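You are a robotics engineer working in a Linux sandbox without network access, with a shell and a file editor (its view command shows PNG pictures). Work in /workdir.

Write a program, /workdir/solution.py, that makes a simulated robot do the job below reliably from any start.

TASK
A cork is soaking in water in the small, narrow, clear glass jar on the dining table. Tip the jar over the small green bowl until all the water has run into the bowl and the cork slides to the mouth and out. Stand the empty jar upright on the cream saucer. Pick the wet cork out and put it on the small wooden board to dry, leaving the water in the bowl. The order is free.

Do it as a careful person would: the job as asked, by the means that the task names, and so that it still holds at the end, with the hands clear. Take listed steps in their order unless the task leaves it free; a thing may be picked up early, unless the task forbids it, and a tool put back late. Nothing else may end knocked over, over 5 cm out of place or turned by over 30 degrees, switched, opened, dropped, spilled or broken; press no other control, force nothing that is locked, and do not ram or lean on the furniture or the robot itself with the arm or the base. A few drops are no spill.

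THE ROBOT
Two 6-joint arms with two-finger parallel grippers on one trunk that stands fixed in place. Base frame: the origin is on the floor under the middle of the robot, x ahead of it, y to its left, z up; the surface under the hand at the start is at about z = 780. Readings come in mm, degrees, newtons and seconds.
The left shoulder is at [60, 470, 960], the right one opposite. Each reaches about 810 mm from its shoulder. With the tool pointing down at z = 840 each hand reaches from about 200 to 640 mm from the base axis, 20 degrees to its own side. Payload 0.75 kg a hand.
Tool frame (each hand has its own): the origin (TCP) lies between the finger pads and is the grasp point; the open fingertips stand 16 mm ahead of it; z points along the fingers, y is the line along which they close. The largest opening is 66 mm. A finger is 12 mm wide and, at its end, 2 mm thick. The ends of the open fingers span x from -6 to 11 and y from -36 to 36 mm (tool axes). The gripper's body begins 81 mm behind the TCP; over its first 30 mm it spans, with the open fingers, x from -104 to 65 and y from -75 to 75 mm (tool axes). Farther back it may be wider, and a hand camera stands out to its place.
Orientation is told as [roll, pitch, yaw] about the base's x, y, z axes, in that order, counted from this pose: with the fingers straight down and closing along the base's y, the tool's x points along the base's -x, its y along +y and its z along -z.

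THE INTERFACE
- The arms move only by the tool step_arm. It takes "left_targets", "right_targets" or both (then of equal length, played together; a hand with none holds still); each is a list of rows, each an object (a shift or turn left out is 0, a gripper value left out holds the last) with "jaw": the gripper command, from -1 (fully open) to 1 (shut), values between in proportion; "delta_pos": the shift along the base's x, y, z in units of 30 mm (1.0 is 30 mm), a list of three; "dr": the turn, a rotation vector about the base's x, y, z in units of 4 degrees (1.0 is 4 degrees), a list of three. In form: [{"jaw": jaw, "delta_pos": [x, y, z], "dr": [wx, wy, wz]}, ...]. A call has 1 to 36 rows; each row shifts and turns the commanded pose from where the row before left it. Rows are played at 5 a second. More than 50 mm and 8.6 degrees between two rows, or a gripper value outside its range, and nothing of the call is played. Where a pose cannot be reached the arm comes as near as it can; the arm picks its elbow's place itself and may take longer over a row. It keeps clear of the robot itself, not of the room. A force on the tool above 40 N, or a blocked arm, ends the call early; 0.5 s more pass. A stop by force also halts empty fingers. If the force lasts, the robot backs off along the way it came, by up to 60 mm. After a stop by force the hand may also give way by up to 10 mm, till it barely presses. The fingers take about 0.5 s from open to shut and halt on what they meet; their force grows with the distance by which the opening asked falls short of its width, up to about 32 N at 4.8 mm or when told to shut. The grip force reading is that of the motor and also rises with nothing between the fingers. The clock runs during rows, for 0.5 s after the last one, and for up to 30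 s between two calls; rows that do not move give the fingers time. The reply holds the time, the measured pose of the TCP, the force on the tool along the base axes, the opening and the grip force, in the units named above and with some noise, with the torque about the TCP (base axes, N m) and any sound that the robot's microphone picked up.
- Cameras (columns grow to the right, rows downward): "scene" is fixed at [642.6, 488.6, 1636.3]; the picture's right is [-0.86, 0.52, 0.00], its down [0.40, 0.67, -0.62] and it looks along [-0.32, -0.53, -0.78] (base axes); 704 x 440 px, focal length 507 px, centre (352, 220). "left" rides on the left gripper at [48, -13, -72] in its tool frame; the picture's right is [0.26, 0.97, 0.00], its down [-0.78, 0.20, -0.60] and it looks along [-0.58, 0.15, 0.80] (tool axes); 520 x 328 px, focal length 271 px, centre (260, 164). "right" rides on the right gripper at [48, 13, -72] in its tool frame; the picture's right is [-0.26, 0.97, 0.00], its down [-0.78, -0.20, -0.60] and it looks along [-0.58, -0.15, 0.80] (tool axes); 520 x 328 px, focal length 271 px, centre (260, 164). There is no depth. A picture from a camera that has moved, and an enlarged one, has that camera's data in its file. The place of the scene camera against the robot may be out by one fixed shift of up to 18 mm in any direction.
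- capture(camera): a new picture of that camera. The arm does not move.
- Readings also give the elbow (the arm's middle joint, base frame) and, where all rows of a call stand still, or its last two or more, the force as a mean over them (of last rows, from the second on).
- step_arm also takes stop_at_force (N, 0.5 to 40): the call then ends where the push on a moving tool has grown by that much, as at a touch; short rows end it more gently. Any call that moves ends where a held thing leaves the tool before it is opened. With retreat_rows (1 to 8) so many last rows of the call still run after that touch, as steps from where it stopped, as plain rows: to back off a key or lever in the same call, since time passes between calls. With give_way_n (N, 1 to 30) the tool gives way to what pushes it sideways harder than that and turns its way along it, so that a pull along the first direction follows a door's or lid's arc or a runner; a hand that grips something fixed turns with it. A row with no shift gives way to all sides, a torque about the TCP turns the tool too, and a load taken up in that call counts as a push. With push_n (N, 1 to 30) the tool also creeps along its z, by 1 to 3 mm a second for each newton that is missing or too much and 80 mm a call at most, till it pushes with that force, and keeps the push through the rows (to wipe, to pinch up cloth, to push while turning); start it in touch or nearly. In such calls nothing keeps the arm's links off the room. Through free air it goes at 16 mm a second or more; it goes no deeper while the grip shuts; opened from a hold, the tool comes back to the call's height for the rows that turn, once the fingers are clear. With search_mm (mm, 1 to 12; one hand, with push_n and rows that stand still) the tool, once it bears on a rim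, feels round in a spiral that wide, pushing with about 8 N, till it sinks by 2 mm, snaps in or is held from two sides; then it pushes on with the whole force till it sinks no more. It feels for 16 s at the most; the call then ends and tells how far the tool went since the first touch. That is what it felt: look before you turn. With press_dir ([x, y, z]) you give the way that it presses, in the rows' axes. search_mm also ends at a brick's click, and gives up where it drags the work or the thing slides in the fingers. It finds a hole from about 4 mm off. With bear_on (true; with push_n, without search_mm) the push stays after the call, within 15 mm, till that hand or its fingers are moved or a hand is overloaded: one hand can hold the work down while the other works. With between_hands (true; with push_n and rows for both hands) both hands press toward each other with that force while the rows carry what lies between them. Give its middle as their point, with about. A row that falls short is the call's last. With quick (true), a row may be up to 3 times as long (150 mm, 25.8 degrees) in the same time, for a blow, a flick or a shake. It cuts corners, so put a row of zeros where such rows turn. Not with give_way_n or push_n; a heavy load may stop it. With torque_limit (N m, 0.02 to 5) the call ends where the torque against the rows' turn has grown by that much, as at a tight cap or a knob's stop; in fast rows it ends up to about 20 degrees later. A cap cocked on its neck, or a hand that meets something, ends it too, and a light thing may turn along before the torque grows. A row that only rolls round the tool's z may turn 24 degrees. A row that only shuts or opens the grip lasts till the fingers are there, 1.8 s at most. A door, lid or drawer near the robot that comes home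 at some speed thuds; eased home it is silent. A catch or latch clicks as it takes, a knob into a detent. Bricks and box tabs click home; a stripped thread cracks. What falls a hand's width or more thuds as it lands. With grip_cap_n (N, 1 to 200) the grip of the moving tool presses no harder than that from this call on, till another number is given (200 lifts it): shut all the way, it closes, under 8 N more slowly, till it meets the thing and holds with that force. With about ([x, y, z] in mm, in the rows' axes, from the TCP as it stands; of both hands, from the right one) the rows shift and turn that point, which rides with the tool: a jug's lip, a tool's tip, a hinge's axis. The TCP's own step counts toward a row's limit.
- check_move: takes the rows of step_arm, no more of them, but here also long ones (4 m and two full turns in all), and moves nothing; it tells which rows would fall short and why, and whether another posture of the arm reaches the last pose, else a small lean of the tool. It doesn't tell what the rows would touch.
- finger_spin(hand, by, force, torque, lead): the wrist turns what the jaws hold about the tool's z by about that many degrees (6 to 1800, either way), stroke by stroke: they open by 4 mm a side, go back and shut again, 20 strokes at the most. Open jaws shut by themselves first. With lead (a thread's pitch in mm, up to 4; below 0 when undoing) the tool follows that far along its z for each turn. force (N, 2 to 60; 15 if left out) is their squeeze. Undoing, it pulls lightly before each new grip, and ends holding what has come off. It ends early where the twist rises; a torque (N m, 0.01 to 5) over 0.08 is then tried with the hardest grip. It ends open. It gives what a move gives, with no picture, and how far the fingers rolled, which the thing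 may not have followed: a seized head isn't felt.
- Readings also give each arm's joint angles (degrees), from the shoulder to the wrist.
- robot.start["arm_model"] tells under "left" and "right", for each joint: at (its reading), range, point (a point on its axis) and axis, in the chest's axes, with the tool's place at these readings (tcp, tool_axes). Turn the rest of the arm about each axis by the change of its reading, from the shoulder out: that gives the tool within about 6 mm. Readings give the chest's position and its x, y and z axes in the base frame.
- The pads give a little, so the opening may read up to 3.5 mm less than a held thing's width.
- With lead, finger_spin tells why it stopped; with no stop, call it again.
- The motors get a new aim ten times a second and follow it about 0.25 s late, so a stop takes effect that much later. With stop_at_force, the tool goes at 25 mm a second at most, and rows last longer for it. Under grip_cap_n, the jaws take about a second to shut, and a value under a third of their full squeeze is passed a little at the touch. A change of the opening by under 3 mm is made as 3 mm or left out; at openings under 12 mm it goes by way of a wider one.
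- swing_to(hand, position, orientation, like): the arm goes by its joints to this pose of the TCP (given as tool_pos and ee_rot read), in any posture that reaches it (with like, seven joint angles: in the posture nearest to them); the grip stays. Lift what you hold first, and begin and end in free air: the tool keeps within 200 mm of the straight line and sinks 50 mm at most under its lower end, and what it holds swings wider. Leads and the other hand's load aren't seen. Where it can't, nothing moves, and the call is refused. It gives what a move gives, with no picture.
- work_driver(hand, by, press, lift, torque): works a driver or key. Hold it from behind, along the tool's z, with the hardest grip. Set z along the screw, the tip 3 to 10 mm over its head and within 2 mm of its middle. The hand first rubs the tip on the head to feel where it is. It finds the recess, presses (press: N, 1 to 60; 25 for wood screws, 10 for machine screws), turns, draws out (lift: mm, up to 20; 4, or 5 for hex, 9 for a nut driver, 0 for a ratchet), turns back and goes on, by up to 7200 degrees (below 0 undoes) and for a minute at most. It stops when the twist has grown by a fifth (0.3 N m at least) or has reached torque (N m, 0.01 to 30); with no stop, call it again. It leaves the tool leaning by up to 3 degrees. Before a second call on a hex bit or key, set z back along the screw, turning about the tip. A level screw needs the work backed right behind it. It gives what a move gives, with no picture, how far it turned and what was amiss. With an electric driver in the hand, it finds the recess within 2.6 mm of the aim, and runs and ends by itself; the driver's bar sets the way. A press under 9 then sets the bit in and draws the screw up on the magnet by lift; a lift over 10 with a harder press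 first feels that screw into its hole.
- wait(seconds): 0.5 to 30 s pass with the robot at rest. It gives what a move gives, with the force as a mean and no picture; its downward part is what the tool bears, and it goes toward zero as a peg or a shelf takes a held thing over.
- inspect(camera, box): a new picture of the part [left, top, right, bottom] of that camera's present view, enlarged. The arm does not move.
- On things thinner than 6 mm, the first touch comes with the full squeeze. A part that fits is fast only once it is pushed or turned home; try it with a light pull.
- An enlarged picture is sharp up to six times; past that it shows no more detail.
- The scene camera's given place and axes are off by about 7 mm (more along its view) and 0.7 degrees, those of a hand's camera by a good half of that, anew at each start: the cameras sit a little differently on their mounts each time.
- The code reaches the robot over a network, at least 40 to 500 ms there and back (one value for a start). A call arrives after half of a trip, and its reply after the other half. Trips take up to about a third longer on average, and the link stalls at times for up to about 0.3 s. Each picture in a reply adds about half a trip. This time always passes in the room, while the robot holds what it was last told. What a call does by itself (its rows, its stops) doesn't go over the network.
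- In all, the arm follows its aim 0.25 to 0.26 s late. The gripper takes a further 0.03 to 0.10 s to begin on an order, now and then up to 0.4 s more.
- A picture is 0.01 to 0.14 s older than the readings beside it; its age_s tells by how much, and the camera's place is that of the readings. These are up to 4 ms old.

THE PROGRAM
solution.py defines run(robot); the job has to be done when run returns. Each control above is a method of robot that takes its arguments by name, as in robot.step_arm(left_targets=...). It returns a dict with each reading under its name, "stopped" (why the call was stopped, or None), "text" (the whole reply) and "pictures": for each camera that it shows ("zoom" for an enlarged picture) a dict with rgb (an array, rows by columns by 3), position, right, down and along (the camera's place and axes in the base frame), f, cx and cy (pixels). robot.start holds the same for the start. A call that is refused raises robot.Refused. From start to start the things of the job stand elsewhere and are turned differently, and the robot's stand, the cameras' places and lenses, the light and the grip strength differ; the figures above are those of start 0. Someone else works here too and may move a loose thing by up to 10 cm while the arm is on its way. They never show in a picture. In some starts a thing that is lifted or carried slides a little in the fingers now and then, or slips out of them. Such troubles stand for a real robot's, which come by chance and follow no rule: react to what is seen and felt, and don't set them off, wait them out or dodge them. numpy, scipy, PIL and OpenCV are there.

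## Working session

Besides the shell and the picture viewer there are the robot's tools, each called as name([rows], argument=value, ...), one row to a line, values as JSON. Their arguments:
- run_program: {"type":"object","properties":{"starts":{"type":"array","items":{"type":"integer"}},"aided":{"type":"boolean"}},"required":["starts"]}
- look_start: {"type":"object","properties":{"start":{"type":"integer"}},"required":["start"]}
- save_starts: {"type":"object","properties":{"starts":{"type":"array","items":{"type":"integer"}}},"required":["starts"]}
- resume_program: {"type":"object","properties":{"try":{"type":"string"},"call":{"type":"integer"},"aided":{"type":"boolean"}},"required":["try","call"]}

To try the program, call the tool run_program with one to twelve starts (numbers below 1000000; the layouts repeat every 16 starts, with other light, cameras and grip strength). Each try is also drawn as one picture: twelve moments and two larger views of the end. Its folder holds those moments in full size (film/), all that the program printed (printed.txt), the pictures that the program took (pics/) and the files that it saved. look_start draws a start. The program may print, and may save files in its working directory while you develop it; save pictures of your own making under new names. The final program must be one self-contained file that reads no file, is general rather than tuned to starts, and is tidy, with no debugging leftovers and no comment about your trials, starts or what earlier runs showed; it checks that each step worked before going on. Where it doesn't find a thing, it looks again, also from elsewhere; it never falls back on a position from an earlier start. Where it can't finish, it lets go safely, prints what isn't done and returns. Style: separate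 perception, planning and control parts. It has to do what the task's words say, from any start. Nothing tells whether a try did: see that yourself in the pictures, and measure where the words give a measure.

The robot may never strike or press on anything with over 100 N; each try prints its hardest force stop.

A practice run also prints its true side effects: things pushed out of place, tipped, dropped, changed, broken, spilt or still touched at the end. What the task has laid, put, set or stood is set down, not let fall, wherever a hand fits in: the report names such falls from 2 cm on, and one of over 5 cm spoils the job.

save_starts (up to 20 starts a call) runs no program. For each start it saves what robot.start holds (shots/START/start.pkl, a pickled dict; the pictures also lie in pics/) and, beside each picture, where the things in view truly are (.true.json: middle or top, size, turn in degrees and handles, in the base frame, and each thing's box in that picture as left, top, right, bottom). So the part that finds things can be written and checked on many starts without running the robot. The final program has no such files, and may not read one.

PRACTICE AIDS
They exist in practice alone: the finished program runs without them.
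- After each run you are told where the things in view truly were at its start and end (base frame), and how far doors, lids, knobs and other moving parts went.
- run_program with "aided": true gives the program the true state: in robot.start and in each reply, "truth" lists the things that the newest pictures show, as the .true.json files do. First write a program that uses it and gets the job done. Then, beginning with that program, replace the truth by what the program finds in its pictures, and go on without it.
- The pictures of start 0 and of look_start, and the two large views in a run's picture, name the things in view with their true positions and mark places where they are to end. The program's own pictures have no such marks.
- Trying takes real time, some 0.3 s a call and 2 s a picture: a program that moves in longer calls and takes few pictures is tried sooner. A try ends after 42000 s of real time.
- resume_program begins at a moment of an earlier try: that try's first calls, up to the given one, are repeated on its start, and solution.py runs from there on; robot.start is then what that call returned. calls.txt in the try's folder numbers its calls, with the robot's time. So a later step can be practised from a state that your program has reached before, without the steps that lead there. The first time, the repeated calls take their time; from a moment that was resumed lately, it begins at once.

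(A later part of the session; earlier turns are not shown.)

```bash
cd /workdir; ls; wc -l src/*; cat src/a_head.py src/b_see.py
```

```text
dev
pics
runs
shots
solution.py
src
start0
   87 src/a_head.py
  401 src/b_see.py
  213 src/c_plan.py
  183 src/d_control.py
  237 src/e_job.py
 1121 total
"""Empty a jar of water and a cork into a bowl, stand the jar on a saucer, put the cork on a board.

Lengths are in mm and angles in degrees, in the base frame unless said otherwise.
The arms' readings are off by several mm and degrees, differently in each posture, so every
grasp and set-down is steered by the hand's own camera from close to its final posture.
"""
from dataclasses import dataclass, replace

import cv2
import numpy as np
from scipy.optimize import least_squares
from scipy.spatial.transform import Rotation

TABLE_Z, TABLE_EDGE_X = 781.0, 260.0
JAR_RADIUS, JAR_HEIGHT = 26.0, 95.0
BOWL_RADIUS, BOWL_HEIGHT, BOWL_FLOOR, BOWL_FLOOR_RADIUS = 70.0, 61.0, 5.0, 31.0
SAUCER_RADIUS, SAUCER_HEIGHT, SAUCER_FLOOR = 75.0, 17.0, 5.0
BOARD_SIDES, BOARD_HEIGHT = (160.0, 150.0), 20.0
CORK_RADIUS, CORK_LENGTH = 11.5, 40.0
FULL_OPENING = 66.0
WORK_AREA, WORK_RADIUS = np.array([300.0, 0.0, TABLE_Z]), 480.0
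MOVED_AT_MOST, SCENE_ERROR = 130.0, 70.0


class Trouble(Exception):
    """A step could not be done."""


# ======================================================================== geometry

UP = np.array([0.0, 0.0, 1.0])
FINGERS_DOWN = np.diag([-1.0, 1.0, -1.0])


def turn(axes, angles):
    return Rotation.from_euler(axes, angles, degrees=True).as_matrix()


def turn_by(vector):
    return Rotation.from_rotvec(vector, degrees=True).as_matrix()


def turn_between(first, second):
    """The rotation vector that takes one orientation to the other."""
    return Rotation.from_matrix(second @ first.T).as_rotvec(degrees=True)


def angle_between(first, second):
    return np.linalg.norm(turn_between(first, second))


def tool_axes(heading, dip, roll=0.0):
    """Fingers toward the heading and dipped below level, rolled about their own axis."""
    return turn("ZY", [heading, dip - 90]) @ FINGERS_DOWN @ turn("z", roll)


def heading_of(vector):
    return np.degrees(np.arctan2(vector[1], vector[0]))


def level(heading):
    return np.array([np.cos(np.radians(heading)), np.sin(np.radians(heading)), 0.0])


def apart(first, second):
    """Distance as seen from above."""
    return np.linalg.norm(np.asarray(first)[..., :2] - np.asarray(second)[..., :2], axis=-1)


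def at_height(point, z):
    return np.array([point[0], point[1], z], float)


def rings(profile, count=48):
    """Points on a solid of revolution, from its (radius, height) pairs."""
    angle = np.linspace(0, 2 * np.pi, count, endpoint=False)
    return np.vstack([np.c_[r * np.cos(angle), r * np.sin(angle), np.full(count, z)] for r, z in profile])


def lattice(xs, ys, zs):
    return np.array([[x, y, z] for x in xs for y in ys for z in zs], float)


def ramp(value, low, high):
    return np.clip((value - low) / (high - low), 0, 1)


# ======================================================================== perception

@dataclass
class View:
    """A picture with its camera. A hand camera's view may lean about the pivot, the TCP."""
    rgb: np.ndarray
    position: np.ndarray
    axes: np.ndarray
    focal: float
    centre: np.ndarray
    free: np.ndarray
    pivot: np.ndarray = None

    @staticmethod
    def of(picture, gains=1.0):
        rgb = np.asarray(picture["rgb"], np.float32) * gains
        u, _, v = np.linalg.svd(np.array([picture["right"], picture["down"], picture["along"]], float))
        return View(rgb, np.array(picture["position"], float), u @ v, picture["f"],
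                    np.array([picture["cx"], picture["cy"]]) - 0.5, np.ones(rgb.shape[:2], bool))

    def depth(self, points):
        return (points - self.position) @ self.axes[2]

    def project(self, points):
        local = (points - self.position) @ self.axes.T
        return local[..., :2] / np.maximum(local[..., 2:], 1.0) * self.focal + self.centre

    def scale(self, point):
        """Pixels for each mm at that point."""
        return self.focal / max(self.depth(point), 30.0)

    def leaned(self, lean):
        if self.pivot is None:
            return self
        rotation = turn_by([lean[0], lean[1], 0.0])
        return replace(self, position=self.pivot + rotation @ (self.position - self.pivot),
                       axes=self.axes @ rotation.T)

    def shows(self, pixels):
        height, width = self.free.shape
        inside = ((pixels > 2) & (pixels < [width - 3, height - 3])).all(-1)
        return inside & lookup(self.free, pixels)

    def cover(self, points):
        """The mask of the pixels within the convex outline of the points."""
        mask = np.zeros(self.free.shape, np.uint8)
        pixels = np.clip(self.project(points), -1e4, 1e4).round().astype(np.int32)
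        return cv2.fillConvexPoly(mask, cv2.convexHull(pixels), 1) > 0

    def limited_to(self, thing):
        within = self.leaned(thing.lean).cover(thing.points()).astype(np.uint8)
        return replace(self, free=self.free & (cv2.erode(within, np.ones((13, 13), np.uint8)) > 0))


def lookup(image, pixels):
    index = np.clip(pixels + 0.5, 0, [image.shape[1] - 1, image.shape[0] - 1]).astype(np.int32)
    return image[index[..., 1], index[..., 0]]


def interpolate(image, pixels):
    return cv2.remap(image, pixels.astype(np.float32), None, cv2.INTER_LINEAR, borderMode=cv2.BORDER_REPLICATE)


def blurred(image, sigma):
    return cv2.GaussianBlur(image, (0, 0), sigma)


def tints(view):
    """Log ratios of red and of blue to green, which hardly depend on the lighting."""
    log = np.log(blurred(view.rgb, 0.8) + 4)
    return log[..., 0] - log[..., 1], log[..., 2] - log[..., 1]


def white_balance(picture):
    """Gains for a camera's colours that give the cloth's beige stripes their usual tints."""
    view = View.of(picture)
    red, blue = tints(view)
    least, most = cv2.erode(red, np.ones((11, 11))), cv2.dilate(red, np.ones((5, 5)))
    beige = (least < np.minimum(red - 0.2, 0)) & (most < red + 0.03) & (blue < -0.1) & (view.rgb[..., 1] > 50)
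    if beige.sum() < 500:
        return 1.0
    return np.exp([0.15 - np.median(red[beige]), 0.0, -0.245 - np.median(blue[beige])], dtype=np.float32)


# Each field is high on its thing and falls by about 1 or more across the thing's outline.

def green_field(view, near):
    red, blue = tints(view)
    return ramp(-blue, 0.42, 0.66) * ramp(-red, -0.2, -0.05)


def cream_field(view, near):
    return np.log(blurred(view.rgb[..., 2], 0.7) + 10) / 0.4


def plank_field(view, near):
    """Redder than the cloth, without its stripes, and less red than the table."""
    red, _ = tints(view)
    width = 2 * int(22 * view.scale(near)) + 1
    unstriped = cv2.morphologyEx(red, cv2.MORPH_OPEN, cv2.getStructuringElement(cv2.MORPH_ELLIPSE, (width, width)))
    return (ramp(red, 0.19, 0.29) + ramp(unstriped, 0.08, 0.22)) / 2 * (1 - ramp(red, 0.45, 0.56))


def terracotta_field(view, near):
    return tints(view)[0] / 0.3


def cork_field(view, near):
    """Warmer than the water and the cloth, and not as green as the bowl."""
    red, blue = tints(view)
    return ramp(red, -0.1, 0.1) * ramp(red - blue, 0.25, 0.65)


def finger_field(view):
    """The fingers are darker or greyer than what lies behind them."""
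    red, blue = tints(view)
    return np.clip(blue - red / 2, -0.35, 0.0) / 0.25 - np.log(blurred(view.rgb.mean(2), 0.7) + 40) / 0.5


def glass_field(view, near):
    """Dimming, in the mix of colours that best cancels the cloth's pattern around the place."""
    rgb = blurred(view.rgb, 0.8)
    around = view.cover(near + rings([(110, 0)], 12)) & view.free
    if around.sum() < 200:
        around = view.free
    slopes = np.vstack([cv2.Sobel(rgb, -1, dx, 1 - dx)[around][::3] for dx in (0, 1)]).astype(float)
    colour = np.median(rgb[around][::3], axis=0)
    weight = np.ones(len(slopes))
    for _ in range(3):
        mix = np.linalg.solve((slopes * weight[:, None]).T @ slopes + np.eye(3), colour)
        mix /= mix @ colour
        left_over = np.abs(slopes @ mix)
        weight = 1 / (1 + (left_over / (3 * np.median(left_over) + 1e-9)) ** 2)
    return -np.log(np.maximum(rgb @ mix.astype(np.float32), 0.15)) / 0.1


@dataclass(frozen=True, eq=False)
class Shape:
    """Convex bodies about a thing's foot, one for each way it may look.

    The margin is the width compared across the outline. The doubts tell how far a fit may
    change the thing's height and the view's lean. The berth is kept when passing the thing.
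    """
    name: str
    bodies: tuple
    field: object
    margin: float
    least_score: float
    yaws: tuple = (0.0,)
    height_doubt: float = 8.0
    lean_doubt: float = 2.5
    berth: float = 15.0
    ground_z: float = TABLE_Z
    support: "Shape" = None


JAR_BODY = rings([(JAR_RADIUS - 1, 0), (JAR_RADIUS, 3), (JAR_RADIUS, JAR_HEIGHT)])
BOWL_BODY = rings([(BOWL_RADIUS, BOWL_HEIGHT - 1), (68, 45), (59, 25), (43, 8), (30, 0)]) * [1.02, 0.97, 1]
BREAD_BOWL_BODY = rings([(140, 108), (138, 100), (112, 35), (85, 0)])
SAUCER_BODY = rings([(SAUCER_RADIUS, SAUCER_HEIGHT - 1), (45, 0)])
BOARD_BODY = lattice([-0.5, 0.5], [-0.5, 0.5], [0.1, 0.9]) * [*BOARD_SIDES, BOARD_HEIGHT]
STANDING_CORK = rings([(CORK_RADIUS, 0), (CORK_RADIUS, CORK_LENGTH - 1)], 24)
CORK_TOP = STANDING_CORK[24:]
LYING_CORK = (STANDING_CORK - CORK_LENGTH / 2 * UP)[:, ::-1] + CORK_RADIUS * UP
LEANING_CORK = (STANDING_CORK - CORK_LENGTH / 2 * UP) @ turn("y", 58).T + (CORK_RADIUS + 9) * UP

JAR = Shape("jar", (JAR_BODY,), glass_field, 1.5, 0.6)
BOWL = Shape("bowl", (BOWL_BODY,), green_field, 5.0, 0.35, (0, 60, 120), lean_doubt=0.2)
BREAD_BOWL = Shape("bread bowl", (BREAD_BOWL_BODY,), terracotta_field, 10.0, 0.4, berth=30.0)
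SAUCER = Shape("saucer", (SAUCER_BODY,), cream_field, 5.0, 0.5)
JAR_ON_SAUCER = replace(JAR, least_score=0.45, support=SAUCER)
BOARD = Shape("board", (BOARD_BODY,), plank_field, 8.0, 0.35, tuple(range(0, 180, 10)))
CORK_ON_CLOTH = Shape("cork", (LYING_CORK, STANDING_CORK), cork_field, 2.5, 0.5,
                      tuple(range(0, 360, 15)), height_doubt=0.3, lean_doubt=0.05)
CORK_IN_BOWL = replace(CORK_ON_CLOTH, bodies=(LYING_CORK, STANDING_CORK, LEANING_CORK), height_doubt=5.0,
                       ground_z=TABLE_Z + BOWL_FLOOR)
CORK_ON_BOARD = replace(CORK_ON_CLOTH, bodies=(LYING_CORK, STANDING_CORK, CORK_TOP), field=cream_field,
                        ground_z=TABLE_Z + BOARD_HEIGHT)


@dataclass
class Sighting:
    """Where a thing's foot is, how well its outline matched, and how the view had to lean."""
    shape: Shape
    body: np.ndarray
    place: np.ndarray
    yaw: float = 0.0
    score: float = -1.0
    lean: tuple = (0.0, 0.0)

    @property
    def sure(self):
        return self.score >= self.shape.least_score

    @property
    def radius(self):
        return apart(self.body, 0 * UP).max()

    @property
    def height(self):
        return self.body[:, 2].max()

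    def points(self):
        return self.body @ turn("z", self.yaw).T + self.place


def outline(view, points, count):
    """Evenly spread points on the outline of a convex body, with their outward image normals."""
    pixels = view.project(points)
    hull = cv2.convexHull(pixels.astype(np.float32), returnPoints=False)[:, 0]
    after = np.roll(hull, -1)
    edges = pixels[after] - pixels[hull]
    lengths = np.linalg.norm(edges, axis=1) + 1e-9
    ends = np.cumsum(lengths)
    along = (np.arange(count) + 0.5) / count * ends[-1]
    edge = np.searchsorted(ends, along)
    share = ((ends[edge] - along) / lengths[edge])[:, None]
    normals = edges[edge][:, ::-1] * [1, -1] / lengths[edge][:, None]
    return points[hull[edge]] * share + points[after[edge]] * (1 - share), normals


def match(view, field, pixels, normals, margin):
    """The mean drop of the field across the visible part of an outline, from -1 to 1."""
    inner, outer = pixels - margin * normals, pixels + margin * normals
    seen = view.shows(pixels)
    drop = np.clip(lookup(field, inner) - lookup(field, outer), -1, 1)
    return (drop * seen).sum(-1) / np.maximum(seen.sum(-1), 0.55 * seen.shape[-1])


def search(view, field, shape, body, near, radius, has_room):
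    """The best matching place and yaw on a grid around a place."""
    step = max(shape.margin, 0.7 / view.scale(near))
    cell = np.arange(-5.5, 6) * step
    offsets = lattice(cell, cell, [0])
    cells = np.arange(-np.ceil(radius / step / 12), np.ceil(radius / step / 12) + 1) * 12 * step
    margin = max(1.5, shape.margin * view.scale(near))
    field = blurred(field, margin / 3)
    best = Sighting(shape, body, near)
    for yaw in shape.yaws if np.ptp(body[:, 0]) > np.ptp(body[:, 1]) + 1 else (0.0,):
        turned = body @ turn("z", yaw).T
        for middle in near + lattice(cells, cells, [0]):
            within = (apart(middle + offsets, near) <= radius) & has_room(shape, middle + offsets)
            if not within.any() or view.depth(middle + turned).min() < 20:
                continue
            points, normals = outline(view, middle + turned, 48)
            scores = match(view, field, view.project(points + offsets[within, None]), normals, margin)
            if scores.max() > best.score:
                best = Sighting(shape, body, middle + offsets[within][scores.argmax()], yaw, scores.max())
    return best


def edges_near(view, field, pixels, normals, reach):
    """Along each normal, the steepest drop of the field: its pixel, and a weight from 0 to 1."""
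    steps = np.linspace(-reach, reach, 2 * int(2 * reach) + 1)
    profiles = interpolate(field, pixels[:, None] + steps[:, None] * normals[:, None])
    drops = -np.gradient(cv2.GaussianBlur(profiles, (9, 1), 1.5), steps, axis=1)
    pick = (np.minimum(drops, 1.0) * (1 - 0.5 * (steps / reach) ** 2) + 0.01 * drops).argmax(1)
    found = pixels + steps[pick, None] * normals
    return found, ramp(drops[np.arange(len(pick)), pick], 0.02, 0.2) * view.shows(found) * view.shows(pixels)


def refine(view, field, guess):
    """Fit place, yaw and the view's lean to the edges along the outline."""
    shape = guess.shape
    start = np.r_[guess.place, guess.yaw, guess.lean]
    doubt = np.array([30, 30, 0.3 if view.pivot is None else shape.height_doubt, 40, *[shape.lean_doubt] * 2])
    margin = max(1.5, shape.margin * view.scale(guess.place))
    state = start
    for reach in (2 * margin + 3, margin + 2, margin / 2 + 2, 2.5):
        leaned, rotation = view.leaned(state[4:]), turn("z", state[3])
        points, normals = outline(leaned, guess.body @ rotation.T + state[:3], 120)
        found, weight = edges_near(view, field, leaned.project(points), normals, reach)
        body = (points - state[:3]) @ rotation

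        def misfit(x):
            pixels = view.leaned(x[4:]).project(body @ turn("z", x[3]).T + x[:3])
            miss = ((pixels - found) * normals).sum(1) / (reach / 3)
            return np.r_[weight * miss / np.sqrt(1 + miss ** 2) * 0.8, (x - start) / doubt]

        state = least_squares(misfit, state, x_scale=doubt, max_nfev=12).x
    fitted = replace(guess, place=state[:3], yaw=state[3], lean=state[4:])
    leaned = view.leaned(fitted.lean)
    points, normals = outline(leaned, fitted.points(), 120)
    return replace(fitted, score=match(view, field, leaned.project(points), normals, margin))


def find(view, shape, near, radius, has_room=lambda shape, places: True):
    """The best sighting of the shape within the radius, whatever its score."""
    if shape.support:
        view = view.limited_to(find(view, shape.support, at_height(near, TABLE_Z), radius + SAUCER_RADIUS))
    if shape.field is glass_field:
        view = replace(view, free=view.free & (tints(view)[0] < 0.4) & (green_field(view, near) < 0.5))
    field = shape.field(view, near).astype(np.float32)
    guesses = [search(view, field, shape, body, near, radius, has_room) for body in shape.bodies]
    return max((refine(view, field, guess) if guess.score > 0 else guess for guess in guesses),
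               key=lambda seen: seen.score)


def share(view, field, points):
    """Of the visible pixels within the points' outline, the part where a field is high."""
    within = view.cover(points) & view.free
    return (field(view, points.mean(0))[within] > 0.6).sum() / max(within.sum(), 1)


class Scene:
    """Where the things stand: roughly by the scene camera, then better by the hands' cameras."""

    def __init__(self, picture):
        self.gains, self.shift, self.things = white_balance(picture), np.zeros(3), {}
        for shape in (BOWL, BREAD_BOWL, SAUCER, BOARD):
            seen = self.survey(picture, shape)
            if seen.sure or shape is not BREAD_BOWL:
                self.things[shape] = seen

    def __getitem__(self, shape):
        return self.things[shape]

    def __iter__(self):
        return iter(self.things.values())

    def survey(self, picture, shape):
        """The things of the job are within reach. The bread bowl matters as far as it is near the bowl."""
        view = View.of(picture, self.gains)
        view.position += self.shift
        return find(view, shape, self[BOWL].place if shape is BREAD_BOWL else WORK_AREA, WORK_RADIUS, self.has_room)

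    def has_room(self, shape, places):
        """Tells for each place whether the shape could stand there: on the table, and not within another thing."""
        radius = apart(shape.bodies[0], 0 * UP).max()
        room = places[:, 0] > TABLE_EDGE_X + radius / 2
        for thing in self:
            if thing.shape not in (shape, shape.support) and shape is not thing.shape.support:
                room &= apart(places, thing.place) > max(radius, thing.radius) + min(radius, thing.radius) / 3
        return room

    def note(self, seen):
        """Take a hand's sighting. The first one tells by how much the scene camera is out."""
        if not self.shift.any() and seen.shape in self.things:
            error = (seen.place - self[seen.shape].place) * [1, 1, 0]
            self.shift = error * (np.linalg.norm(error) < SCENE_ERROR)
            self.things = {thing.shape: replace(thing, place=thing.place + self.shift) for thing in self}
        self.things[seen.shape] = seen


# One finger's visible edge in tool axes, y counted from its pad: back, tip, tip, back.
FINGER_EDGE = np.array([[25.1, 28.8, -57.0], [11.3, -0.2, 11.9], [1.4, -0.4, 11.2], [-23.2, 6.4, -57.0]])


def finger_edges(opening):
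    edge = FINGER_EDGE + [0, opening / 2, 0]
    return [edge * [1, side, 1] for side in (-1, 1)]


def without_fingers(view, axes, opening):
    """The mask of the pixels that the fingers do not hide."""
    hidden = np.zeros(view.free.shape, np.uint8)
    for edge in finger_edges(opening):
        far_corner = np.array([edge[3, 0], 3 * edge[0, 1], edge[3, 2]])
        hidden |= view.cover(np.vstack([edge, far_corner]) @ axes.T + view.pivot)
    return cv2.dilate(hidden, np.ones((13, 13), np.uint8)) == 0


def mount_shift(view, field, axes, opening):
    """How far the camera truly sits from its given place, in tool axes."""
    points, tangents = [], []
    for side, edge in zip((1, -1), finger_edges(opening)):
        for start, end, first, last in ((1, 0, 0.02, 0.3), (1, 2, 0.15, 0.85), (2, 3, 0.02, 0.3)):
            points.append(edge[start] + np.linspace(first, last, 14)[:, None] * (edge[end] - edge[start]))
            tangents.append(np.tile((edge[end] - edge[start]) * side * np.sign(end - start), (14, 1)))
    points = np.vstack(points) @ axes.T + view.pivot
    tangents = view.project(points + 0.01 * np.vstack(tangents) @ axes.T) - view.project(points)
    normals = tangents[:, ::-1] * [1, -1] / np.linalg.norm(tangents, axis=1)[:, None]
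    across = np.arange(-10.0, 10.1, 1.0)
    shifts = lattice(across, across, np.arange(-21.0, 21.1, 1.5)) @ view.axes
    shift = shifts[match(view, blurred(field, 1.0), view.project(points - shifts[:, None]), normals, 3.0).argmax()]
    for reach in (5.0, 3.0):
        found, weight = edges_near(view, field, view.project(points - shift), normals, reach)
        shift = least_squares(lambda x: weight * ((view.project(points - x) - found) * normals).sum(1),
                              shift, loss="cauchy").x
    return axes.T @ shift


class HandCamera:
    """Turns a hand's pictures into views. The open fingers in them tell how the camera sits on its mount."""

    def __init__(self, picture, position, axes, opening):
        view = View.of(picture)
        self.place, self.axes = axes.T @ (view.position - position), view.axes @ axes
        self.gains, self.shift, self.finger_fields = white_balance(picture), np.zeros(3), []
        self.view(picture, opening)

    def view(self, picture, opening):
        view = View.of(picture, self.gains)
        axes = view.axes.T @ self.axes
        view.pivot = view.position - axes @ self.place
        if opening > FULL_OPENING - 2 and len(self.finger_fields) < 6:
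            self.finger_fields.append(finger_field(view))
            self.shift = mount_shift(view, np.mean(self.finger_fields, axis=0), axes, FULL_OPENING)
        view.position = view.position + axes @ self.shift
        view.free = without_fingers(view, axes, opening)
        return view
```

```bash
cd /workdir; cat src/c_plan.py src/d_control.py
```

```text
# ======================================================================== planning

class Kinematics:
    """One six-joint arm in closed form. The bend is the sign of the wrist's pitch."""
    LEVEL = tool_axes(0, 0)

    def __init__(self, start, side):
        model = start["arm_model"][side]
        point = np.array(model["point"])
        upper_arm, outward = point[3] - point[1], level(heading_of(model["tcp"] - point[1]))
        self.shoulder = point[1] + start["chest position"]
        self.upper = np.linalg.norm(upper_arm)
        self.fore = np.linalg.norm(point[5] - point[3])
        self.hand = np.linalg.norm(model["tcp"] - point[5])
        self.crank = np.degrees(np.arctan2(upper_arm @ outward, upper_arm[2])) - model["at"][1]
        self.mirror = -np.sign(model["axis"][0][2])
        self.signs = np.array([-self.mirror, 1, 1, -self.mirror, 1, -self.mirror])
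        self.limits = np.delete(model["range"], 2, axis=0)

    def bearing(self, place):
        return heading_of(place - self.shoulder)

    def wrist(self, position, axes):
        return position - self.hand * axes[:, 2] - self.shoulder

    def spare_reach(self, position, axes):
        return self.upper + self.fore - np.linalg.norm(self.wrist(position, axes))

    def joints(self, position, axes, bend):
        """The joint angles for a pose, or for the nearest one when it is too far."""
        wrist = self.wrist(position, axes)
        span = np.linalg.norm(wrist)
        yaw, chord = heading_of(wrist), np.degrees(np.arccos(wrist[2] / span))
        at_shoulder, at_wrist = (np.degrees(np.arccos(np.clip((a * a + span ** 2 - b * b) / (2 * a * span), -1, 1)))
                                 for a, b in ((self.upper, self.fore), (self.fore, self.upper)))
        rest = turn("ZY", [yaw, chord + at_wrist - 90]).T @ axes @ self.LEVEL.T
        wrist_angles = np.degrees([np.arctan2(bend * rest[1, 0], -bend * rest[2, 0]),
                                   bend * np.arccos(np.clip(rest[0, 0], -1, 1)),
                                   np.arctan2(bend * rest[0, 1], bend * rest[0, 2])])
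        arm_angles = [yaw, chord - at_shoulder - self.crank, at_shoulder + at_wrist + self.crank]
        return np.r_[arm_angles, wrist_angles] * self.signs

    def pose(self, joints):
        q = joints * self.signs
        upper, fore = turn("ZY", [q[0], q[1] + self.crank - 90]), turn("ZY", [q[0], q[1] + q[2] - 90])
        axes = fore @ turn("XYX", q[3:]) @ self.LEVEL
        return self.shoulder + self.upper * upper[:, 0] + self.fore * fore[:, 0] + self.hand * axes[:, 2], axes

    def slack(self, position, axes, bend):
        """How far a pose is from joint limits, a straight wrist and a stretched elbow; below 0 is out of reach."""
        joints = self.joints(position, axes, bend)
        return min((joints - self.limits[:, 0]).min(), (self.limits[:, 1] - joints).min(),
                   abs(joints[4]) - 5, (self.spare_reach(position, axes) - 3) / 3)

    def paced(self, postures, slowness=1):
        """Postures for the rows after the first. A nearly straight elbow reads its friction as force: go slowly."""
        rows = []
        for before, after in zip(postures, postures[1:]):
            elbow_step = max(1.5, (min(before[2], after[2]) - self.crank) / 10)
            count = slowness * (1 + int(max(abs(after[2] - before[2]) / elbow_step, abs(after - before).max() / 12)))
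            rows.extend(np.linspace(before, after, count + 1)[1:])
        return rows


JAR_BEND, CORK_BEND = -1, 1
JAR_DIP, JAR_GRIP_HEIGHT = 35.0, 65.0
SWERVES = (20, 25, 30, 15, 35, 12, 40, 50)
STAND_OFF, STAND_OFF_HEIGHT = 132.0, 55.0
FINGERTIP = 16.0
CORK_OPENING, SNUG_OPENING = 40.0, 29.0
EASY_SPARE_REACH, EASY_SLACK, CLEARANCE = 32.0, 9.0, 18.0

GRIPPER_BODY = np.vstack([lattice([-25, 25], np.linspace(-75, 75, 7), [-81, -111]),
                          lattice([-95, -60], [-24, 0, 24], [-81]), lattice([-104], [-24, 0, 24], [-102, -111]),
                          lattice([45, 65], [-30, 0, 30], [-66, -81, -111])])
JAR_IN_HAND = tool_axes(0, JAR_DIP, 180)


def held_jar(radius=JAR_RADIUS, low=0.0, high=JAR_HEIGHT):
    """Points on the gripped jar, in tool axes."""
    return (rings([(radius, z) for z in np.linspace(low, high, 5)], 16) - JAR_GRIP_HEIGHT * UP) @ JAR_IN_HAND


def hand_points(opening):
    """Points on the fingers' backs and the gripper's body, in tool axes."""
    fingers = [lattice(np.interp(z, [-57, FINGERTIP], [24, 6]) * np.array([-1, 1]),
                       (opening / 2 + np.interp(z, [-57, FINGERTIP], [29, 2])) * np.array([-1, 1]), [z])
               for z in np.linspace(FINGERTIP, -57, 6)]
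    return np.vstack(fingers + [GRIPPER_BODY])


def headroom(points, things):
    """The least height of the points over the table and the things with their berths."""
    ground = np.full(len(points), TABLE_Z)
    for thing in things:
        outside = apart(points, thing.place) - thing.radius - thing.shape.berth
        ground = np.maximum(ground, np.interp(outside, [0, 25], [max(thing.place[2], TABLE_Z) + thing.height, TABLE_Z]))
    return (points[:, 2] - ground).min()


def drawn_in(kin, position, axes, most):
    """The position, brought nearer to the shoulder till the elbow is well bent."""
    back = np.clip(EASY_SPARE_REACH - kin.spare_reach(position, axes), 0, most)
    return position - back * level(heading_of(kin.wrist(position, axes)))


def straight(start, end, speed):
    """Poses, one for each row, that ease along a straight line. The speed is in mm for a row."""
    shift, twist = end[0] - start[0], turn_between(start[1], end[1])
    count = int(np.ceil(max(np.linalg.norm(shift), 5 * np.linalg.norm(twist), 1.0) / speed))
    shares = np.sin(np.arange(1, count + 1) / count * np.pi / 2) ** 2
    return [(start[0] + part * shift, turn_by(part * twist) @ start[1]) for part in shares]


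def route(kin, start, end, points, things, speed):
    """A straight way if the points (tool axes) keep clear of the things on it, else one up, across and down."""
    line = straight(start, end, 8.0)
    lack = max(CLEARANCE - headroom(points @ axes.T + position, things) for position, axes in line)
    raised = [(drawn_in(kin, position + lack * UP, axes, 10.0), axes) for position, axes in (start, end)]
    stops = [start, *raised, end] if lack > 3 else [start, end]
    return [pose for first, second in zip(stops, stops[1:]) for pose in straight(first, second, speed)]


def jar_axes(kin, place, swerve, dip=JAR_DIP, roll=0.0):
    """The side grip, camera uppermost. The swerve from the shoulder's bearing keeps the wrist bent."""
    return tool_axes(kin.bearing(place) + swerve, dip, 180 + roll)


def upright_jar_pose(kin, foot, height, things):
    """The hand's pose that much over its grip on a jar standing at the foot."""
    position = foot + JAR_GRIP_HEIGHT * UP

    def merit(swerve):
        axes = jar_axes(kin, foot, swerve)
        slack = min(kin.slack(position + lift * UP, axes, JAR_BEND) for lift in (0, 100))
        return min(slack, headroom(hand_points(FULL_OPENING) @ axes.T + position, things) - 5, EASY_SLACK)

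    axes = jar_axes(kin, foot, max(SWERVES, key=merit))
    return drawn_in(kin, position + height * UP, axes, max(0.0, height - 60)), axes


def pour_pose(kin, scene, swerve, roll, last_dip):
    """The lowest safe pose at that roll. The jar starts beside the bowl; its lip moves to the middle as it tips."""
    bowl, dip = scene[BOWL], np.interp(roll, [60, 175], [JAR_DIP, last_dip])
    axes = jar_axes(kin, bowl.place, swerve, dip, roll)
    jar_up = axes @ JAR_IN_HAND[2]
    tilt = np.arccos(min(1.0, jar_up[2]))
    flow = level(heading_of(jar_axes(kin, bowl.place, swerve, dip, max(roll, 60)) @ JAR_IN_HAND[2]))
    lip = (JAR_HEIGHT - JAR_GRIP_HEIGHT) * jar_up + JAR_RADIUS * (flow * np.cos(tilt) - UP * np.sin(tilt))
    beside = bowl.place - STAND_OFF * level(heading_of(axes[:, 2]) - 50)
    over = drawn_in(kin, bowl.place - 4 * flow - lip + 90 * UP, axes, 12.0)
    position = at_height(beside + (over - beside) * ramp(np.degrees(tilt), 10, 68),
                         TABLE_Z + JAR_GRIP_HEIGHT + STAND_OFF_HEIGHT)
    points = np.vstack([hand_points(2 * JAR_RADIUS), held_jar()]) @ axes.T + position
    return position + max(0.0, CLEARANCE + 4 - headroom(points, scene)) * UP, axes


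def pour_path(kin, scene, last_dip):
    """Poses, one for each row, that turn the jar mouth down: slowly while the water runs."""
    def merit(swerve):
        poses = [pour_pose(kin, scene, swerve, roll, last_dip) for roll in np.linspace(0, 175, 12)]
        slack = min(kin.slack(*pose, JAR_BEND) for pose in poses)
        return slack > 0, min(slack, EASY_SLACK) - max(position[2] for position, _ in poses) // 10

    swerve = max(SWERVES, key=merit)
    if not merit(swerve)[0]:
        raise Trouble("the bowl is out of reach for pouring")
    rolls = np.r_[np.arange(0, 70, 5), np.arange(70, 130, 3), np.linspace(130, 175, 10)]
    return [pour_pose(kin, scene, swerve, roll, last_dip) for roll in rolls]


def steep_axes(kin, place, heading):
    """Fingers down with the tool's x against the heading, tilted away from the shoulder as the reach needs."""
    for tilt in range(0, 45, 3):
        axes = turn_by(level(kin.bearing(place) - 90) * tilt) @ tool_axes(heading, 90)
        if min(kin.slack(place + lift * UP, axes, CORK_BEND) for lift in (20, 60)) > EASY_SLACK:
            break
    return axes


def overhead_pose(kin, place, height, axes=None, least_back=0.0):
    """A pose that much higher than the place and pointing at it, drawn back so that the fingers do not hide it."""
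    axes = steep_axes(kin, place, kin.bearing(place)) if axes is None else axes
    back = level(heading_of(axes[:, 0])) * max(least_back, 0.4 * (height - 60))
    position = place + height * axes[:, 2] / axes[2, 2] + back
    return drawn_in(kin, position, axes, max(0.0, height - 80)), axes


def cork_axes(kin, cork, heading):
    """The fingers close across a lying cork; of its two ends, the one nearer to the heading is taken."""
    if cork.radius > CORK_LENGTH / 2 - 3:
        heading += (cork.yaw - heading + 90) % 180 - 90
    return steep_axes(kin, cork.place, heading)


def cork_grip_point(cork, axes, bowl):
    """The hand points at the cork's middle and goes as deep as keeps the fingertips clear.

    Near the bowl's wall it shifts a little inward, and minds the wall's slope.
    """
    point, in_bowl = cork.points().mean(0), cork.shape is CORK_IN_BOWL
    if in_bowl:
        for way in level(heading_of(axes[:, 0])), level(heading_of(axes[:, 1])):
            point = point + way * np.interp((bowl.place - point) @ way, [-21, -13, 13, 21], [-3.5, 0, 0, 3.5])
    for depth in np.arange(15.0, -40.0, -0.5):
        tips = point + depth * axes[:, 2] + hand_points(SNUG_OPENING)[:4] @ axes.T
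        heights = tips[:, 2] - cork.shape.ground_z
        wall = np.maximum(apart(tips, bowl.place) - BOWL_FLOOR_RADIUS, 0) * in_bowl
        if heights.mean() > 5 and (heights - wall).min() > 1:
            break
    return point + depth * axes[:, 2]


# ======================================================================== control

JOINT_PLAY = np.array([0.07, 1.0, 0.36, 0.0, 0.0, 0.0])
SINKING_FRICTION, TOUCH, MOST_LAG = 6.0, 3.0, 14.0


class Arm:
    """One arm with its gripper and camera.

    Each joint is aimed past its goal: by its play in the way it is going, to overcome friction,
    and by a trim that is learned from where the last free move ended.
    """

    def __init__(self, robot, side):
        self.robot, self.side = robot, side
        self.kin = Kinematics(robot.start, side)
        self.read(robot.start)
        self.aim = self.goal = self.pose
        self.way, self.trim = np.zeros(6), np.zeros(6)
        self.jaw = -1.0
        self.held_width = self.load = self.taken_at = self.last_held_at = None
        self.camera = HandCamera(robot.start["pictures"][side], self.position, self.axes, self.opening)

    @property
    def pose(self):
        return self.position, self.axes

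    @property
    def joints(self):
        return self.kin.joints(*self.pose, self.bend)

    @property
    def holding(self):
        return self.held_width is not None

    def read(self, reply):
        self.position = np.array(reply[f"{self.side}_tool_pos"], float)
        self.axes = turn("xyz", reply[f"{self.side}_ee_rot"]) @ FINGERS_DOWN
        self.opening = reply[f"{self.side}_gripper_width"]
        self.push = reply[f"{self.side}_wrist_force"][2]
        self.bend = 1 if reply[f"{self.side}_joint angles"][5] >= 0 else -1

    def view(self):
        return self.camera.view(self.robot.capture(camera=self.side)["pictures"][self.side], self.opening)

    # ---------------------------------------------------------------- moving

    def rows_along(self, postures):
        rows, passed = [], self.joints
        for joints in postures:
            moving = np.abs(joints - passed) > 0.1
            self.way = np.where(moving, np.sign(joints - passed), self.way)
            passed = np.where(moving, joints, passed)
            aim = self.kin.pose(joints + self.trim + self.way * JOINT_PLAY)
            shift, twist = aim[0] - self.aim[0], turn_between(self.aim[1], aim[1])
            count = 1 + int(max(np.linalg.norm(shift) / 49, np.linalg.norm(twist) / 8.5))
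            rows += [{"jaw": self.jaw, "delta_pos": list(shift / count / 30), "dr": list(twist / count / 4)}] * count
            self.aim = aim
        return rows + [{"jaw": self.jaw}]

    def play(self, rows, **options):
        """Tells whether all the rows were played."""
        for first in range(0, len(rows), 36):
            reply = self.robot.step_arm(**{f"{self.side}_targets": rows[first:first + 36]}, **options)
            self.read(reply)
            if reply["stopped"]:
                self.aim = self.pose
                self.read(self.robot.step_arm(**{f"{self.side}_targets": [{"jaw": self.jaw}] * 5}))
            if self.holding:
                self.last_held_at = self.position
                if self.opening < self.held_width - 6:
                    self.held_width = None
                    raise Trouble(f"the {self.side} hand lost its hold")
            if reply["stopped"]:
                return False
        return True

    def follow(self, poses, in_free_air=True):
        """Tells whether the arm got through. In free air a stop is put down to friction, and it goes on slowly."""
        if min(self.kin.slack(*pose, self.bend) for pose in poses) < -1:
            raise Trouble(f"the {self.side} arm cannot reach that far")
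        postures = [self.kin.joints(*pose, self.bend) for pose in poses]
        self.goal = poses[-1]
        for slowness in (1, 2, 3) if in_free_air else (1,):
            if self.play(self.rows_along(self.kin.paced([self.joints] + postures, slowness))):
                self.trim += np.clip(postures[-1] - self.joints, -2, 2) * in_free_air
                return True
            postures = postures[np.linalg.norm(np.array(postures) - self.joints, axis=1).argmin():]
        if in_free_air:
            raise Trouble(f"the {self.side} arm is blocked")
        return False

    def move(self, position, axes, speed=28.0):
        self.follow(straight(self.pose, (position, axes), speed))

    def rise(self, z):
        if self.position[2] < z - 8:
            self.move(drawn_in(self.kin, at_height(self.position, z), self.axes, 10.0), self.axes, 16.0)

    def travel(self, position, axes, bend, things):
        """Go to a pose clear of the things, by way of the joints if the wrist has to bend the other way."""
        if bend != self.bend:
            self.rise(TABLE_Z + 240)
            self.swing(at_height(position, max(position[2], TABLE_Z + 240)), axes, bend)
        self.rise(position[2] - 50)
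        if np.linalg.norm(position - self.position) + angle_between(self.axes, axes) > 12:
            points = np.vstack([hand_points(self.opening)] + [self.load] * self.holding)
            self.follow(route(self.kin, self.pose, (position, axes), points, things, 16.0 if self.holding else 28.0))

    def swing(self, position, axes, bend):
        joints, before = self.kin.joints(position, axes, bend), self.joints
        angles = Rotation.from_matrix(axes @ FINGERS_DOWN).as_euler("xyz", degrees=True)
        try:
            reply = self.robot.swing_to(hand=self.side, position=list(position), orientation=list(angles),
                                        like=list(np.insert(joints, 2, 0.0)))
        except self.robot.Refused as refusal:
            raise Trouble(f"the {self.side} arm cannot swing there ({refusal})") from refusal
        self.read(reply)
        if reply["stopped"] or self.bend != bend:
            self.aim = self.pose
            raise Trouble(f"the {self.side} arm did not finish its swing")
        self.aim = self.goal = position, axes
        self.way = np.sign(joints - before)
        self.trim = joints - self.joints - self.way * JOINT_PLAY

    def descend(self, position, axes, way=-UP):
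        """Line up over the goal, then go straight down to it that way."""
        for _ in range(3):
            ahead = position - self.position
            if np.linalg.norm(np.cross(ahead, way)) < 2.5 and angle_between(self.axes, axes) < 3:
                break
            self.move(position - way * max(0.0, ahead @ way - 3), axes)
        if not self.follow(straight(self.pose, (position, axes), 9.0), in_free_air=False):
            raise Trouble(f"the {self.side} hand met something on its way down")

    def touch_down(self, lowest_z, way=-UP):
        """Tells whether the hand, sinking in short steps, met a push beyond its friction. If so, it eases off."""
        position, axes = self.goal
        pushes = [self.push]
        while self.position[2] > lowest_z + 1.5:
            step = way / -way[2] * min(4.0, self.position[2] - lowest_z)
            through = self.follow([(position + step / 2, axes), (position + step, axes)], in_free_air=False)
            position = position + step
            lag, friction = self.position[2] - position[2], max(SINKING_FRICTION, np.median(pushes))
            if not through or lag > MOST_LAG or lag > 2 and self.push > friction + TOUCH:
                self.follow([(position + lag * way / way[2], axes)], in_free_air=False)
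                return True
            pushes.append(self.push)
        return False

    # ---------------------------------------------------------------- the gripper

    def open(self, opening=FULL_OPENING):
        self.held_width, jaw = None, 1 - 2 * opening / FULL_OPENING
        if jaw != self.jaw:
            self.jaw = jaw
            self.play([{"jaw": jaw}] * 3)

    def grip(self, thing, width, force):
        """Shut the fingers on a thing of that width."""
        self.jaw = 1.0
        self.play([{"jaw": self.jaw}] * 3, grip_cap_n=force)
        if not width - 8 < self.opening < width + 4:
            raise Trouble(f"the {self.side} hand missed its grip")
        self.held_width, self.taken_at = self.opening, self.pose
        self.load = (thing.points() - self.position) @ self.axes

    def let_go(self, opening):
        """Open if shut, and draw the fingers out backward and up."""
        if self.jaw == 1.0:
            self.open(opening)
        if self.position[2] < TABLE_Z + 120:
            self.move(self.position - 45 * self.axes[:, 2] + 15 * UP, self.axes, 12.0)
        self.rise(TABLE_Z + 170)

    def set_down(self, position, axes, opening):
        """Lower what is held till it rests, which should be near that pose, and let go."""
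        self.descend(position + 18 * UP, axes)
        if not self.touch_down(position[2] - 25):
            raise Trouble(f"nothing was felt under the {self.side} hand")
        self.let_go(opening)
```

```bash
cd /workdir; cat src/e_job.py
```

```text
# ======================================================================== the job

LOOKOUT_HEIGHT = 200.0
LAST_DIPS = (6.0, -5.0, -12.0)


class Hand:
    """What both hands' steps share. Each step looks before it acts, checks the outcome and can be begun again."""
    bend = opening = rest_height = None

    def __init__(self, robot, side, scene):
        self.robot, self.arm, self.scene = robot, Arm(robot, side), scene

    def pose_over(self, place, height):
        raise NotImplementedError

    def go(self, position, axes):
        self.arm.travel(position, axes, self.bend, self.scene)

    def lookouts(self, shape, near, height):
        """Places and heights to look from: over the place, where the scene camera points to, then all around."""
        yield near, height
        if height < LOOKOUT_HEIGHT - 30:
            yield near, LOOKOUT_HEIGHT
        if shape in self.scene.things:
            seen = self.scene.survey(self.robot.capture(camera="scene")["pictures"]["scene"], shape)
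            if seen.sure:
                yield seen.place, LOOKOUT_HEIGHT
        for radius in (90, 220):
            for heading in range(0, 360, 60):
                place = near + radius * level(heading)
                if place[0] > TABLE_EDGE_X:
                    yield place, LOOKOUT_HEIGHT

    def seek(self, shape, near, first_height):
        for place, height in self.lookouts(shape, near, first_height):
            pose = self.pose_over(place, height)
            if self.arm.kin.slack(*pose, self.bend) > 0:
                self.go(*pose)
                seen = find(self.arm.view(), shape, place, MOVED_AT_MOST, self.scene.has_room)
                if seen.sure:
                    return seen
        raise Trouble(f"the {shape.name} was not found")

    def approach(self, shape, near, heights):
        """Come down over a thing, looking at each height, and start over if it has moved."""
        for _ in range(4):
            seen = self.seek(shape, at_height(near, TABLE_Z), heights[0])
            for height in heights[1:]:
                self.arm.move(*self.pose_over(seen.place, height))
                closer = find(self.arm.view(), shape, seen.place, MOVED_AT_MOST)
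                if not closer.sure or apart(closer.place, seen.place) > 25:
                    near = closer.place if closer.sure else seen.place
                    break
                seen = closer
            else:
                return seen
        raise Trouble(f"the {shape.name} could not be kept in sight")

    def visit(self, shape, heights):
        """Approach the bowl, the saucer or the board, and note where it is."""
        self.scene.note(self.approach(shape, self.scene[shape].place, heights))
        return self.scene[shape]

    def clear(self):
        """Put back whatever the hand still holds, and take the hand out of the way."""
        arm = self.arm
        if arm.holding:
            position, axes = arm.taken_at
            self.go(position + 90 * UP, axes)
            arm.set_down(position, axes, self.opening)
        arm.let_go(self.opening)
        rest = at_height(arm.kin.shoulder + 440 * level(-12 * arm.kin.mirror), TABLE_Z)
        self.go(*self.pose_over(rest, self.rest_height))


class JarHand(Hand):
    bend, opening, rest_height = JAR_BEND, FULL_OPENING, 200.0

    def __init__(self, robot, side, scene):
        super().__init__(robot, side, scene)
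        self.pours = 0

    def pose_over(self, place, height):
        return upright_jar_pose(self.arm.kin, place, height, self.scene)

    def hold_jar(self):
        arm = self.arm
        if not arm.holding:
            arm.let_go(self.opening)
            near = arm.last_held_at
            if near is None:
                near = (self.visit(BOWL, (150,)).place + self.scene[SAUCER].place) / 2
            on_saucer = apart(near, self.scene[SAUCER].place) < SAUCER_RADIUS
            jar = self.approach(JAR_ON_SAUCER if on_saucer else JAR, near, (180, 105, 60))
            arm.descend(*self.pose_over(jar.place, 0))
            arm.grip(jar, 2 * JAR_RADIUS, 30)
        arm.rise(arm.taken_at[0][2] + 30)

    def face_bowl(self, last_dip):
        """Bring the jar beside the bowl, see that the bowl is where it was, and give the path for the pour."""
        for _ in range(4):
            before = self.scene[BOWL].place
            self.go(*pour_path(self.arm.kin, self.scene, last_dip)[0])
            bowl = find(self.arm.view(), BOWL, before, MOVED_AT_MOST)
            if not bowl.sure:
                self.visit(BOWL, (120,))
            else:
                self.scene.note(bowl)
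            if apart(self.scene[BOWL].place, before) < 20:
                return pour_path(self.arm.kin, self.scene, last_dip)
        raise Trouble("the bowl could not be kept in sight")

    def cork_in_jar(self):
        """Look through the jar with the saucer behind it."""
        self.visit(SAUCER, (50,))
        view = self.arm.view()
        return share(view, cork_field, held_jar(JAR_RADIUS - 5, 5, 40) @ self.arm.axes.T + view.pivot) > 0.18

    def empty_jar(self):
        self.hold_jar()
        while not self.pours or self.cork_in_jar():
            if self.pours == len(LAST_DIPS):
                raise Trouble("the cork does not leave the jar")
            path = self.face_bowl(LAST_DIPS[self.pours])
            self.go(*path[0])
            self.arm.follow(path + path[-1:] * 9)
            self.pours += 1
            self.arm.follow([(position + 6 * UP, axes) for position, axes in path[:14:-2] + path[14::-1]])

    def stand_jar(self):
        self.hold_jar()
        floor = self.visit(SAUCER, (50, 45)).place + SAUCER_FLOOR * UP
        self.arm.set_down(*self.pose_over(floor, 0), self.opening)
        jar = find(self.arm.view(), JAR_ON_SAUCER, floor, 40)
        if not jar.sure or apart(jar.place, floor) > 25:
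            raise Trouble("the jar is not seen standing in the middle of the saucer")
        self.scene.note(jar)


class CorkHand(Hand):
    bend, opening, rest_height = CORK_BEND, CORK_OPENING, 260.0

    def __init__(self, robot, side, scene):
        super().__init__(robot, side, scene)
        self.grip_height = None

    def pose_over(self, place, height):
        """A held cork keeps the orientation in which it lay, and is carried low: look from farther back."""
        if self.arm.holding:
            return overhead_pose(self.arm.kin, place, height, self.arm.taken_at[1], 70.0)
        return overhead_pose(self.arm.kin, place, height)

    def cork_in_bowl(self):
        """Glare on the water may hide the cork, so a second look is taken from another side."""
        arm = self.arm
        floor = at_height(self.visit(BOWL, (190, 125)).place, CORK_IN_BOWL.ground_z)
        cork = find(arm.view(), CORK_IN_BOWL, floor, 50)
        if not cork.sure:
            axes = steep_axes(arm.kin, floor, arm.kin.bearing(floor) - 60)
            arm.move(*overhead_pose(arm.kin, floor, 120, axes))
            cork = find(arm.view(), CORK_IN_BOWL, floor, 50)
        return cork

    def cork_on_board(self):
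        board = self.visit(BOARD, (190,))
        top = at_height(board.place, CORK_ON_BOARD.ground_z)
        return find(self.arm.view().limited_to(board), CORK_ON_BOARD, top, 70)

    def locate_cork(self):
        """In the bowl, else on the board, else on the cloth around where it was lost."""
        on_board, in_bowl = self.cork_on_board(), self.cork_in_bowl()
        if in_bowl.sure or on_board.sure:
            return in_bowl if in_bowl.sure else on_board
        near = self.scene[BOWL].place if self.arm.last_held_at is None else self.arm.last_held_at
        return self.seek(CORK_ON_CLOTH, at_height(near, TABLE_Z), LOOKOUT_HEIGHT)

    def take(self, cork):
        """Turn the hand to the cork and look twice more. Narrow the fingers around it before the last few mm."""
        arm, ground_z = self.arm, cork.shape.ground_z
        axes = cork_axes(arm.kin, cork, arm.kin.bearing(cork.place))
        for height in (80, 33):
            foot = at_height(cork.place, ground_z)
            arm.move(*overhead_pose(arm.kin, foot, cork.height + height, axes))
            shape = cork.shape if height > 50 else replace(cork.shape, bodies=(cork.body,))
            closer = find(arm.view(), shape, foot, 40)
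            if not closer.sure or apart(closer.place, cork.place) > 25:
                raise Trouble("the cork could not be kept in sight")
            cork = replace(closer, shape=cork.shape)
            axes = cork_axes(arm.kin, cork, heading_of(-axes[:, 0]))
            arm.open(self.opening)
        point, way = cork_grip_point(cork, axes, self.scene[BOWL]), axes[:, 2]
        arm.descend(point - 20 * way, axes, way)
        arm.touch_down(point[2] + 8, way)
        arm.open(SNUG_OPENING)
        arm.touch_down(point[2], way)
        arm.grip(cork, 2 * CORK_RADIUS, 15)
        self.grip_height = arm.position[2] - ground_z

    def dry_cork(self):
        arm = self.arm
        if not arm.holding:
            arm.let_go(self.opening)
            arm.open()
            self.take(self.locate_cork())
        arm.rise(TABLE_Z + 105)
        top = at_height(self.visit(BOARD, (100,)).place, CORK_ON_BOARD.ground_z)
        arm.set_down(top + self.grip_height * UP, arm.taken_at[1], self.opening)
        arm.open()
        if not self.cork_on_board().sure:
            raise Trouble("the cork is not seen on the board")


def attempt(step, tries):
    """Tells whether the step worked in that many tries."""
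    for _ in range(tries):
        try:
            step()
            return True
        except Trouble as trouble:
            print(f"Trouble: {trouble}.")
    return False


def run(robot):
    scene = Scene(robot.start["pictures"]["scene"])
    left, right = JarHand(robot, "left", scene), CorkHand(robot, "right", scene)
    attempt(right.clear, 2)
    done = {"pour the water and the cork into the bowl": attempt(left.empty_jar, 7),
            "stand the jar on the saucer": attempt(left.stand_jar, 5),
            "clear the left hand": attempt(left.clear, 2),
            "put the cork on the board": left.pours > 0 and attempt(right.dry_cork, 7),
            "clear the right hand": attempt(right.clear, 2)}
    for step, worked in done.items():
        print(f"{'Done' if worked else 'NOT DONE'}: {step}.")
```

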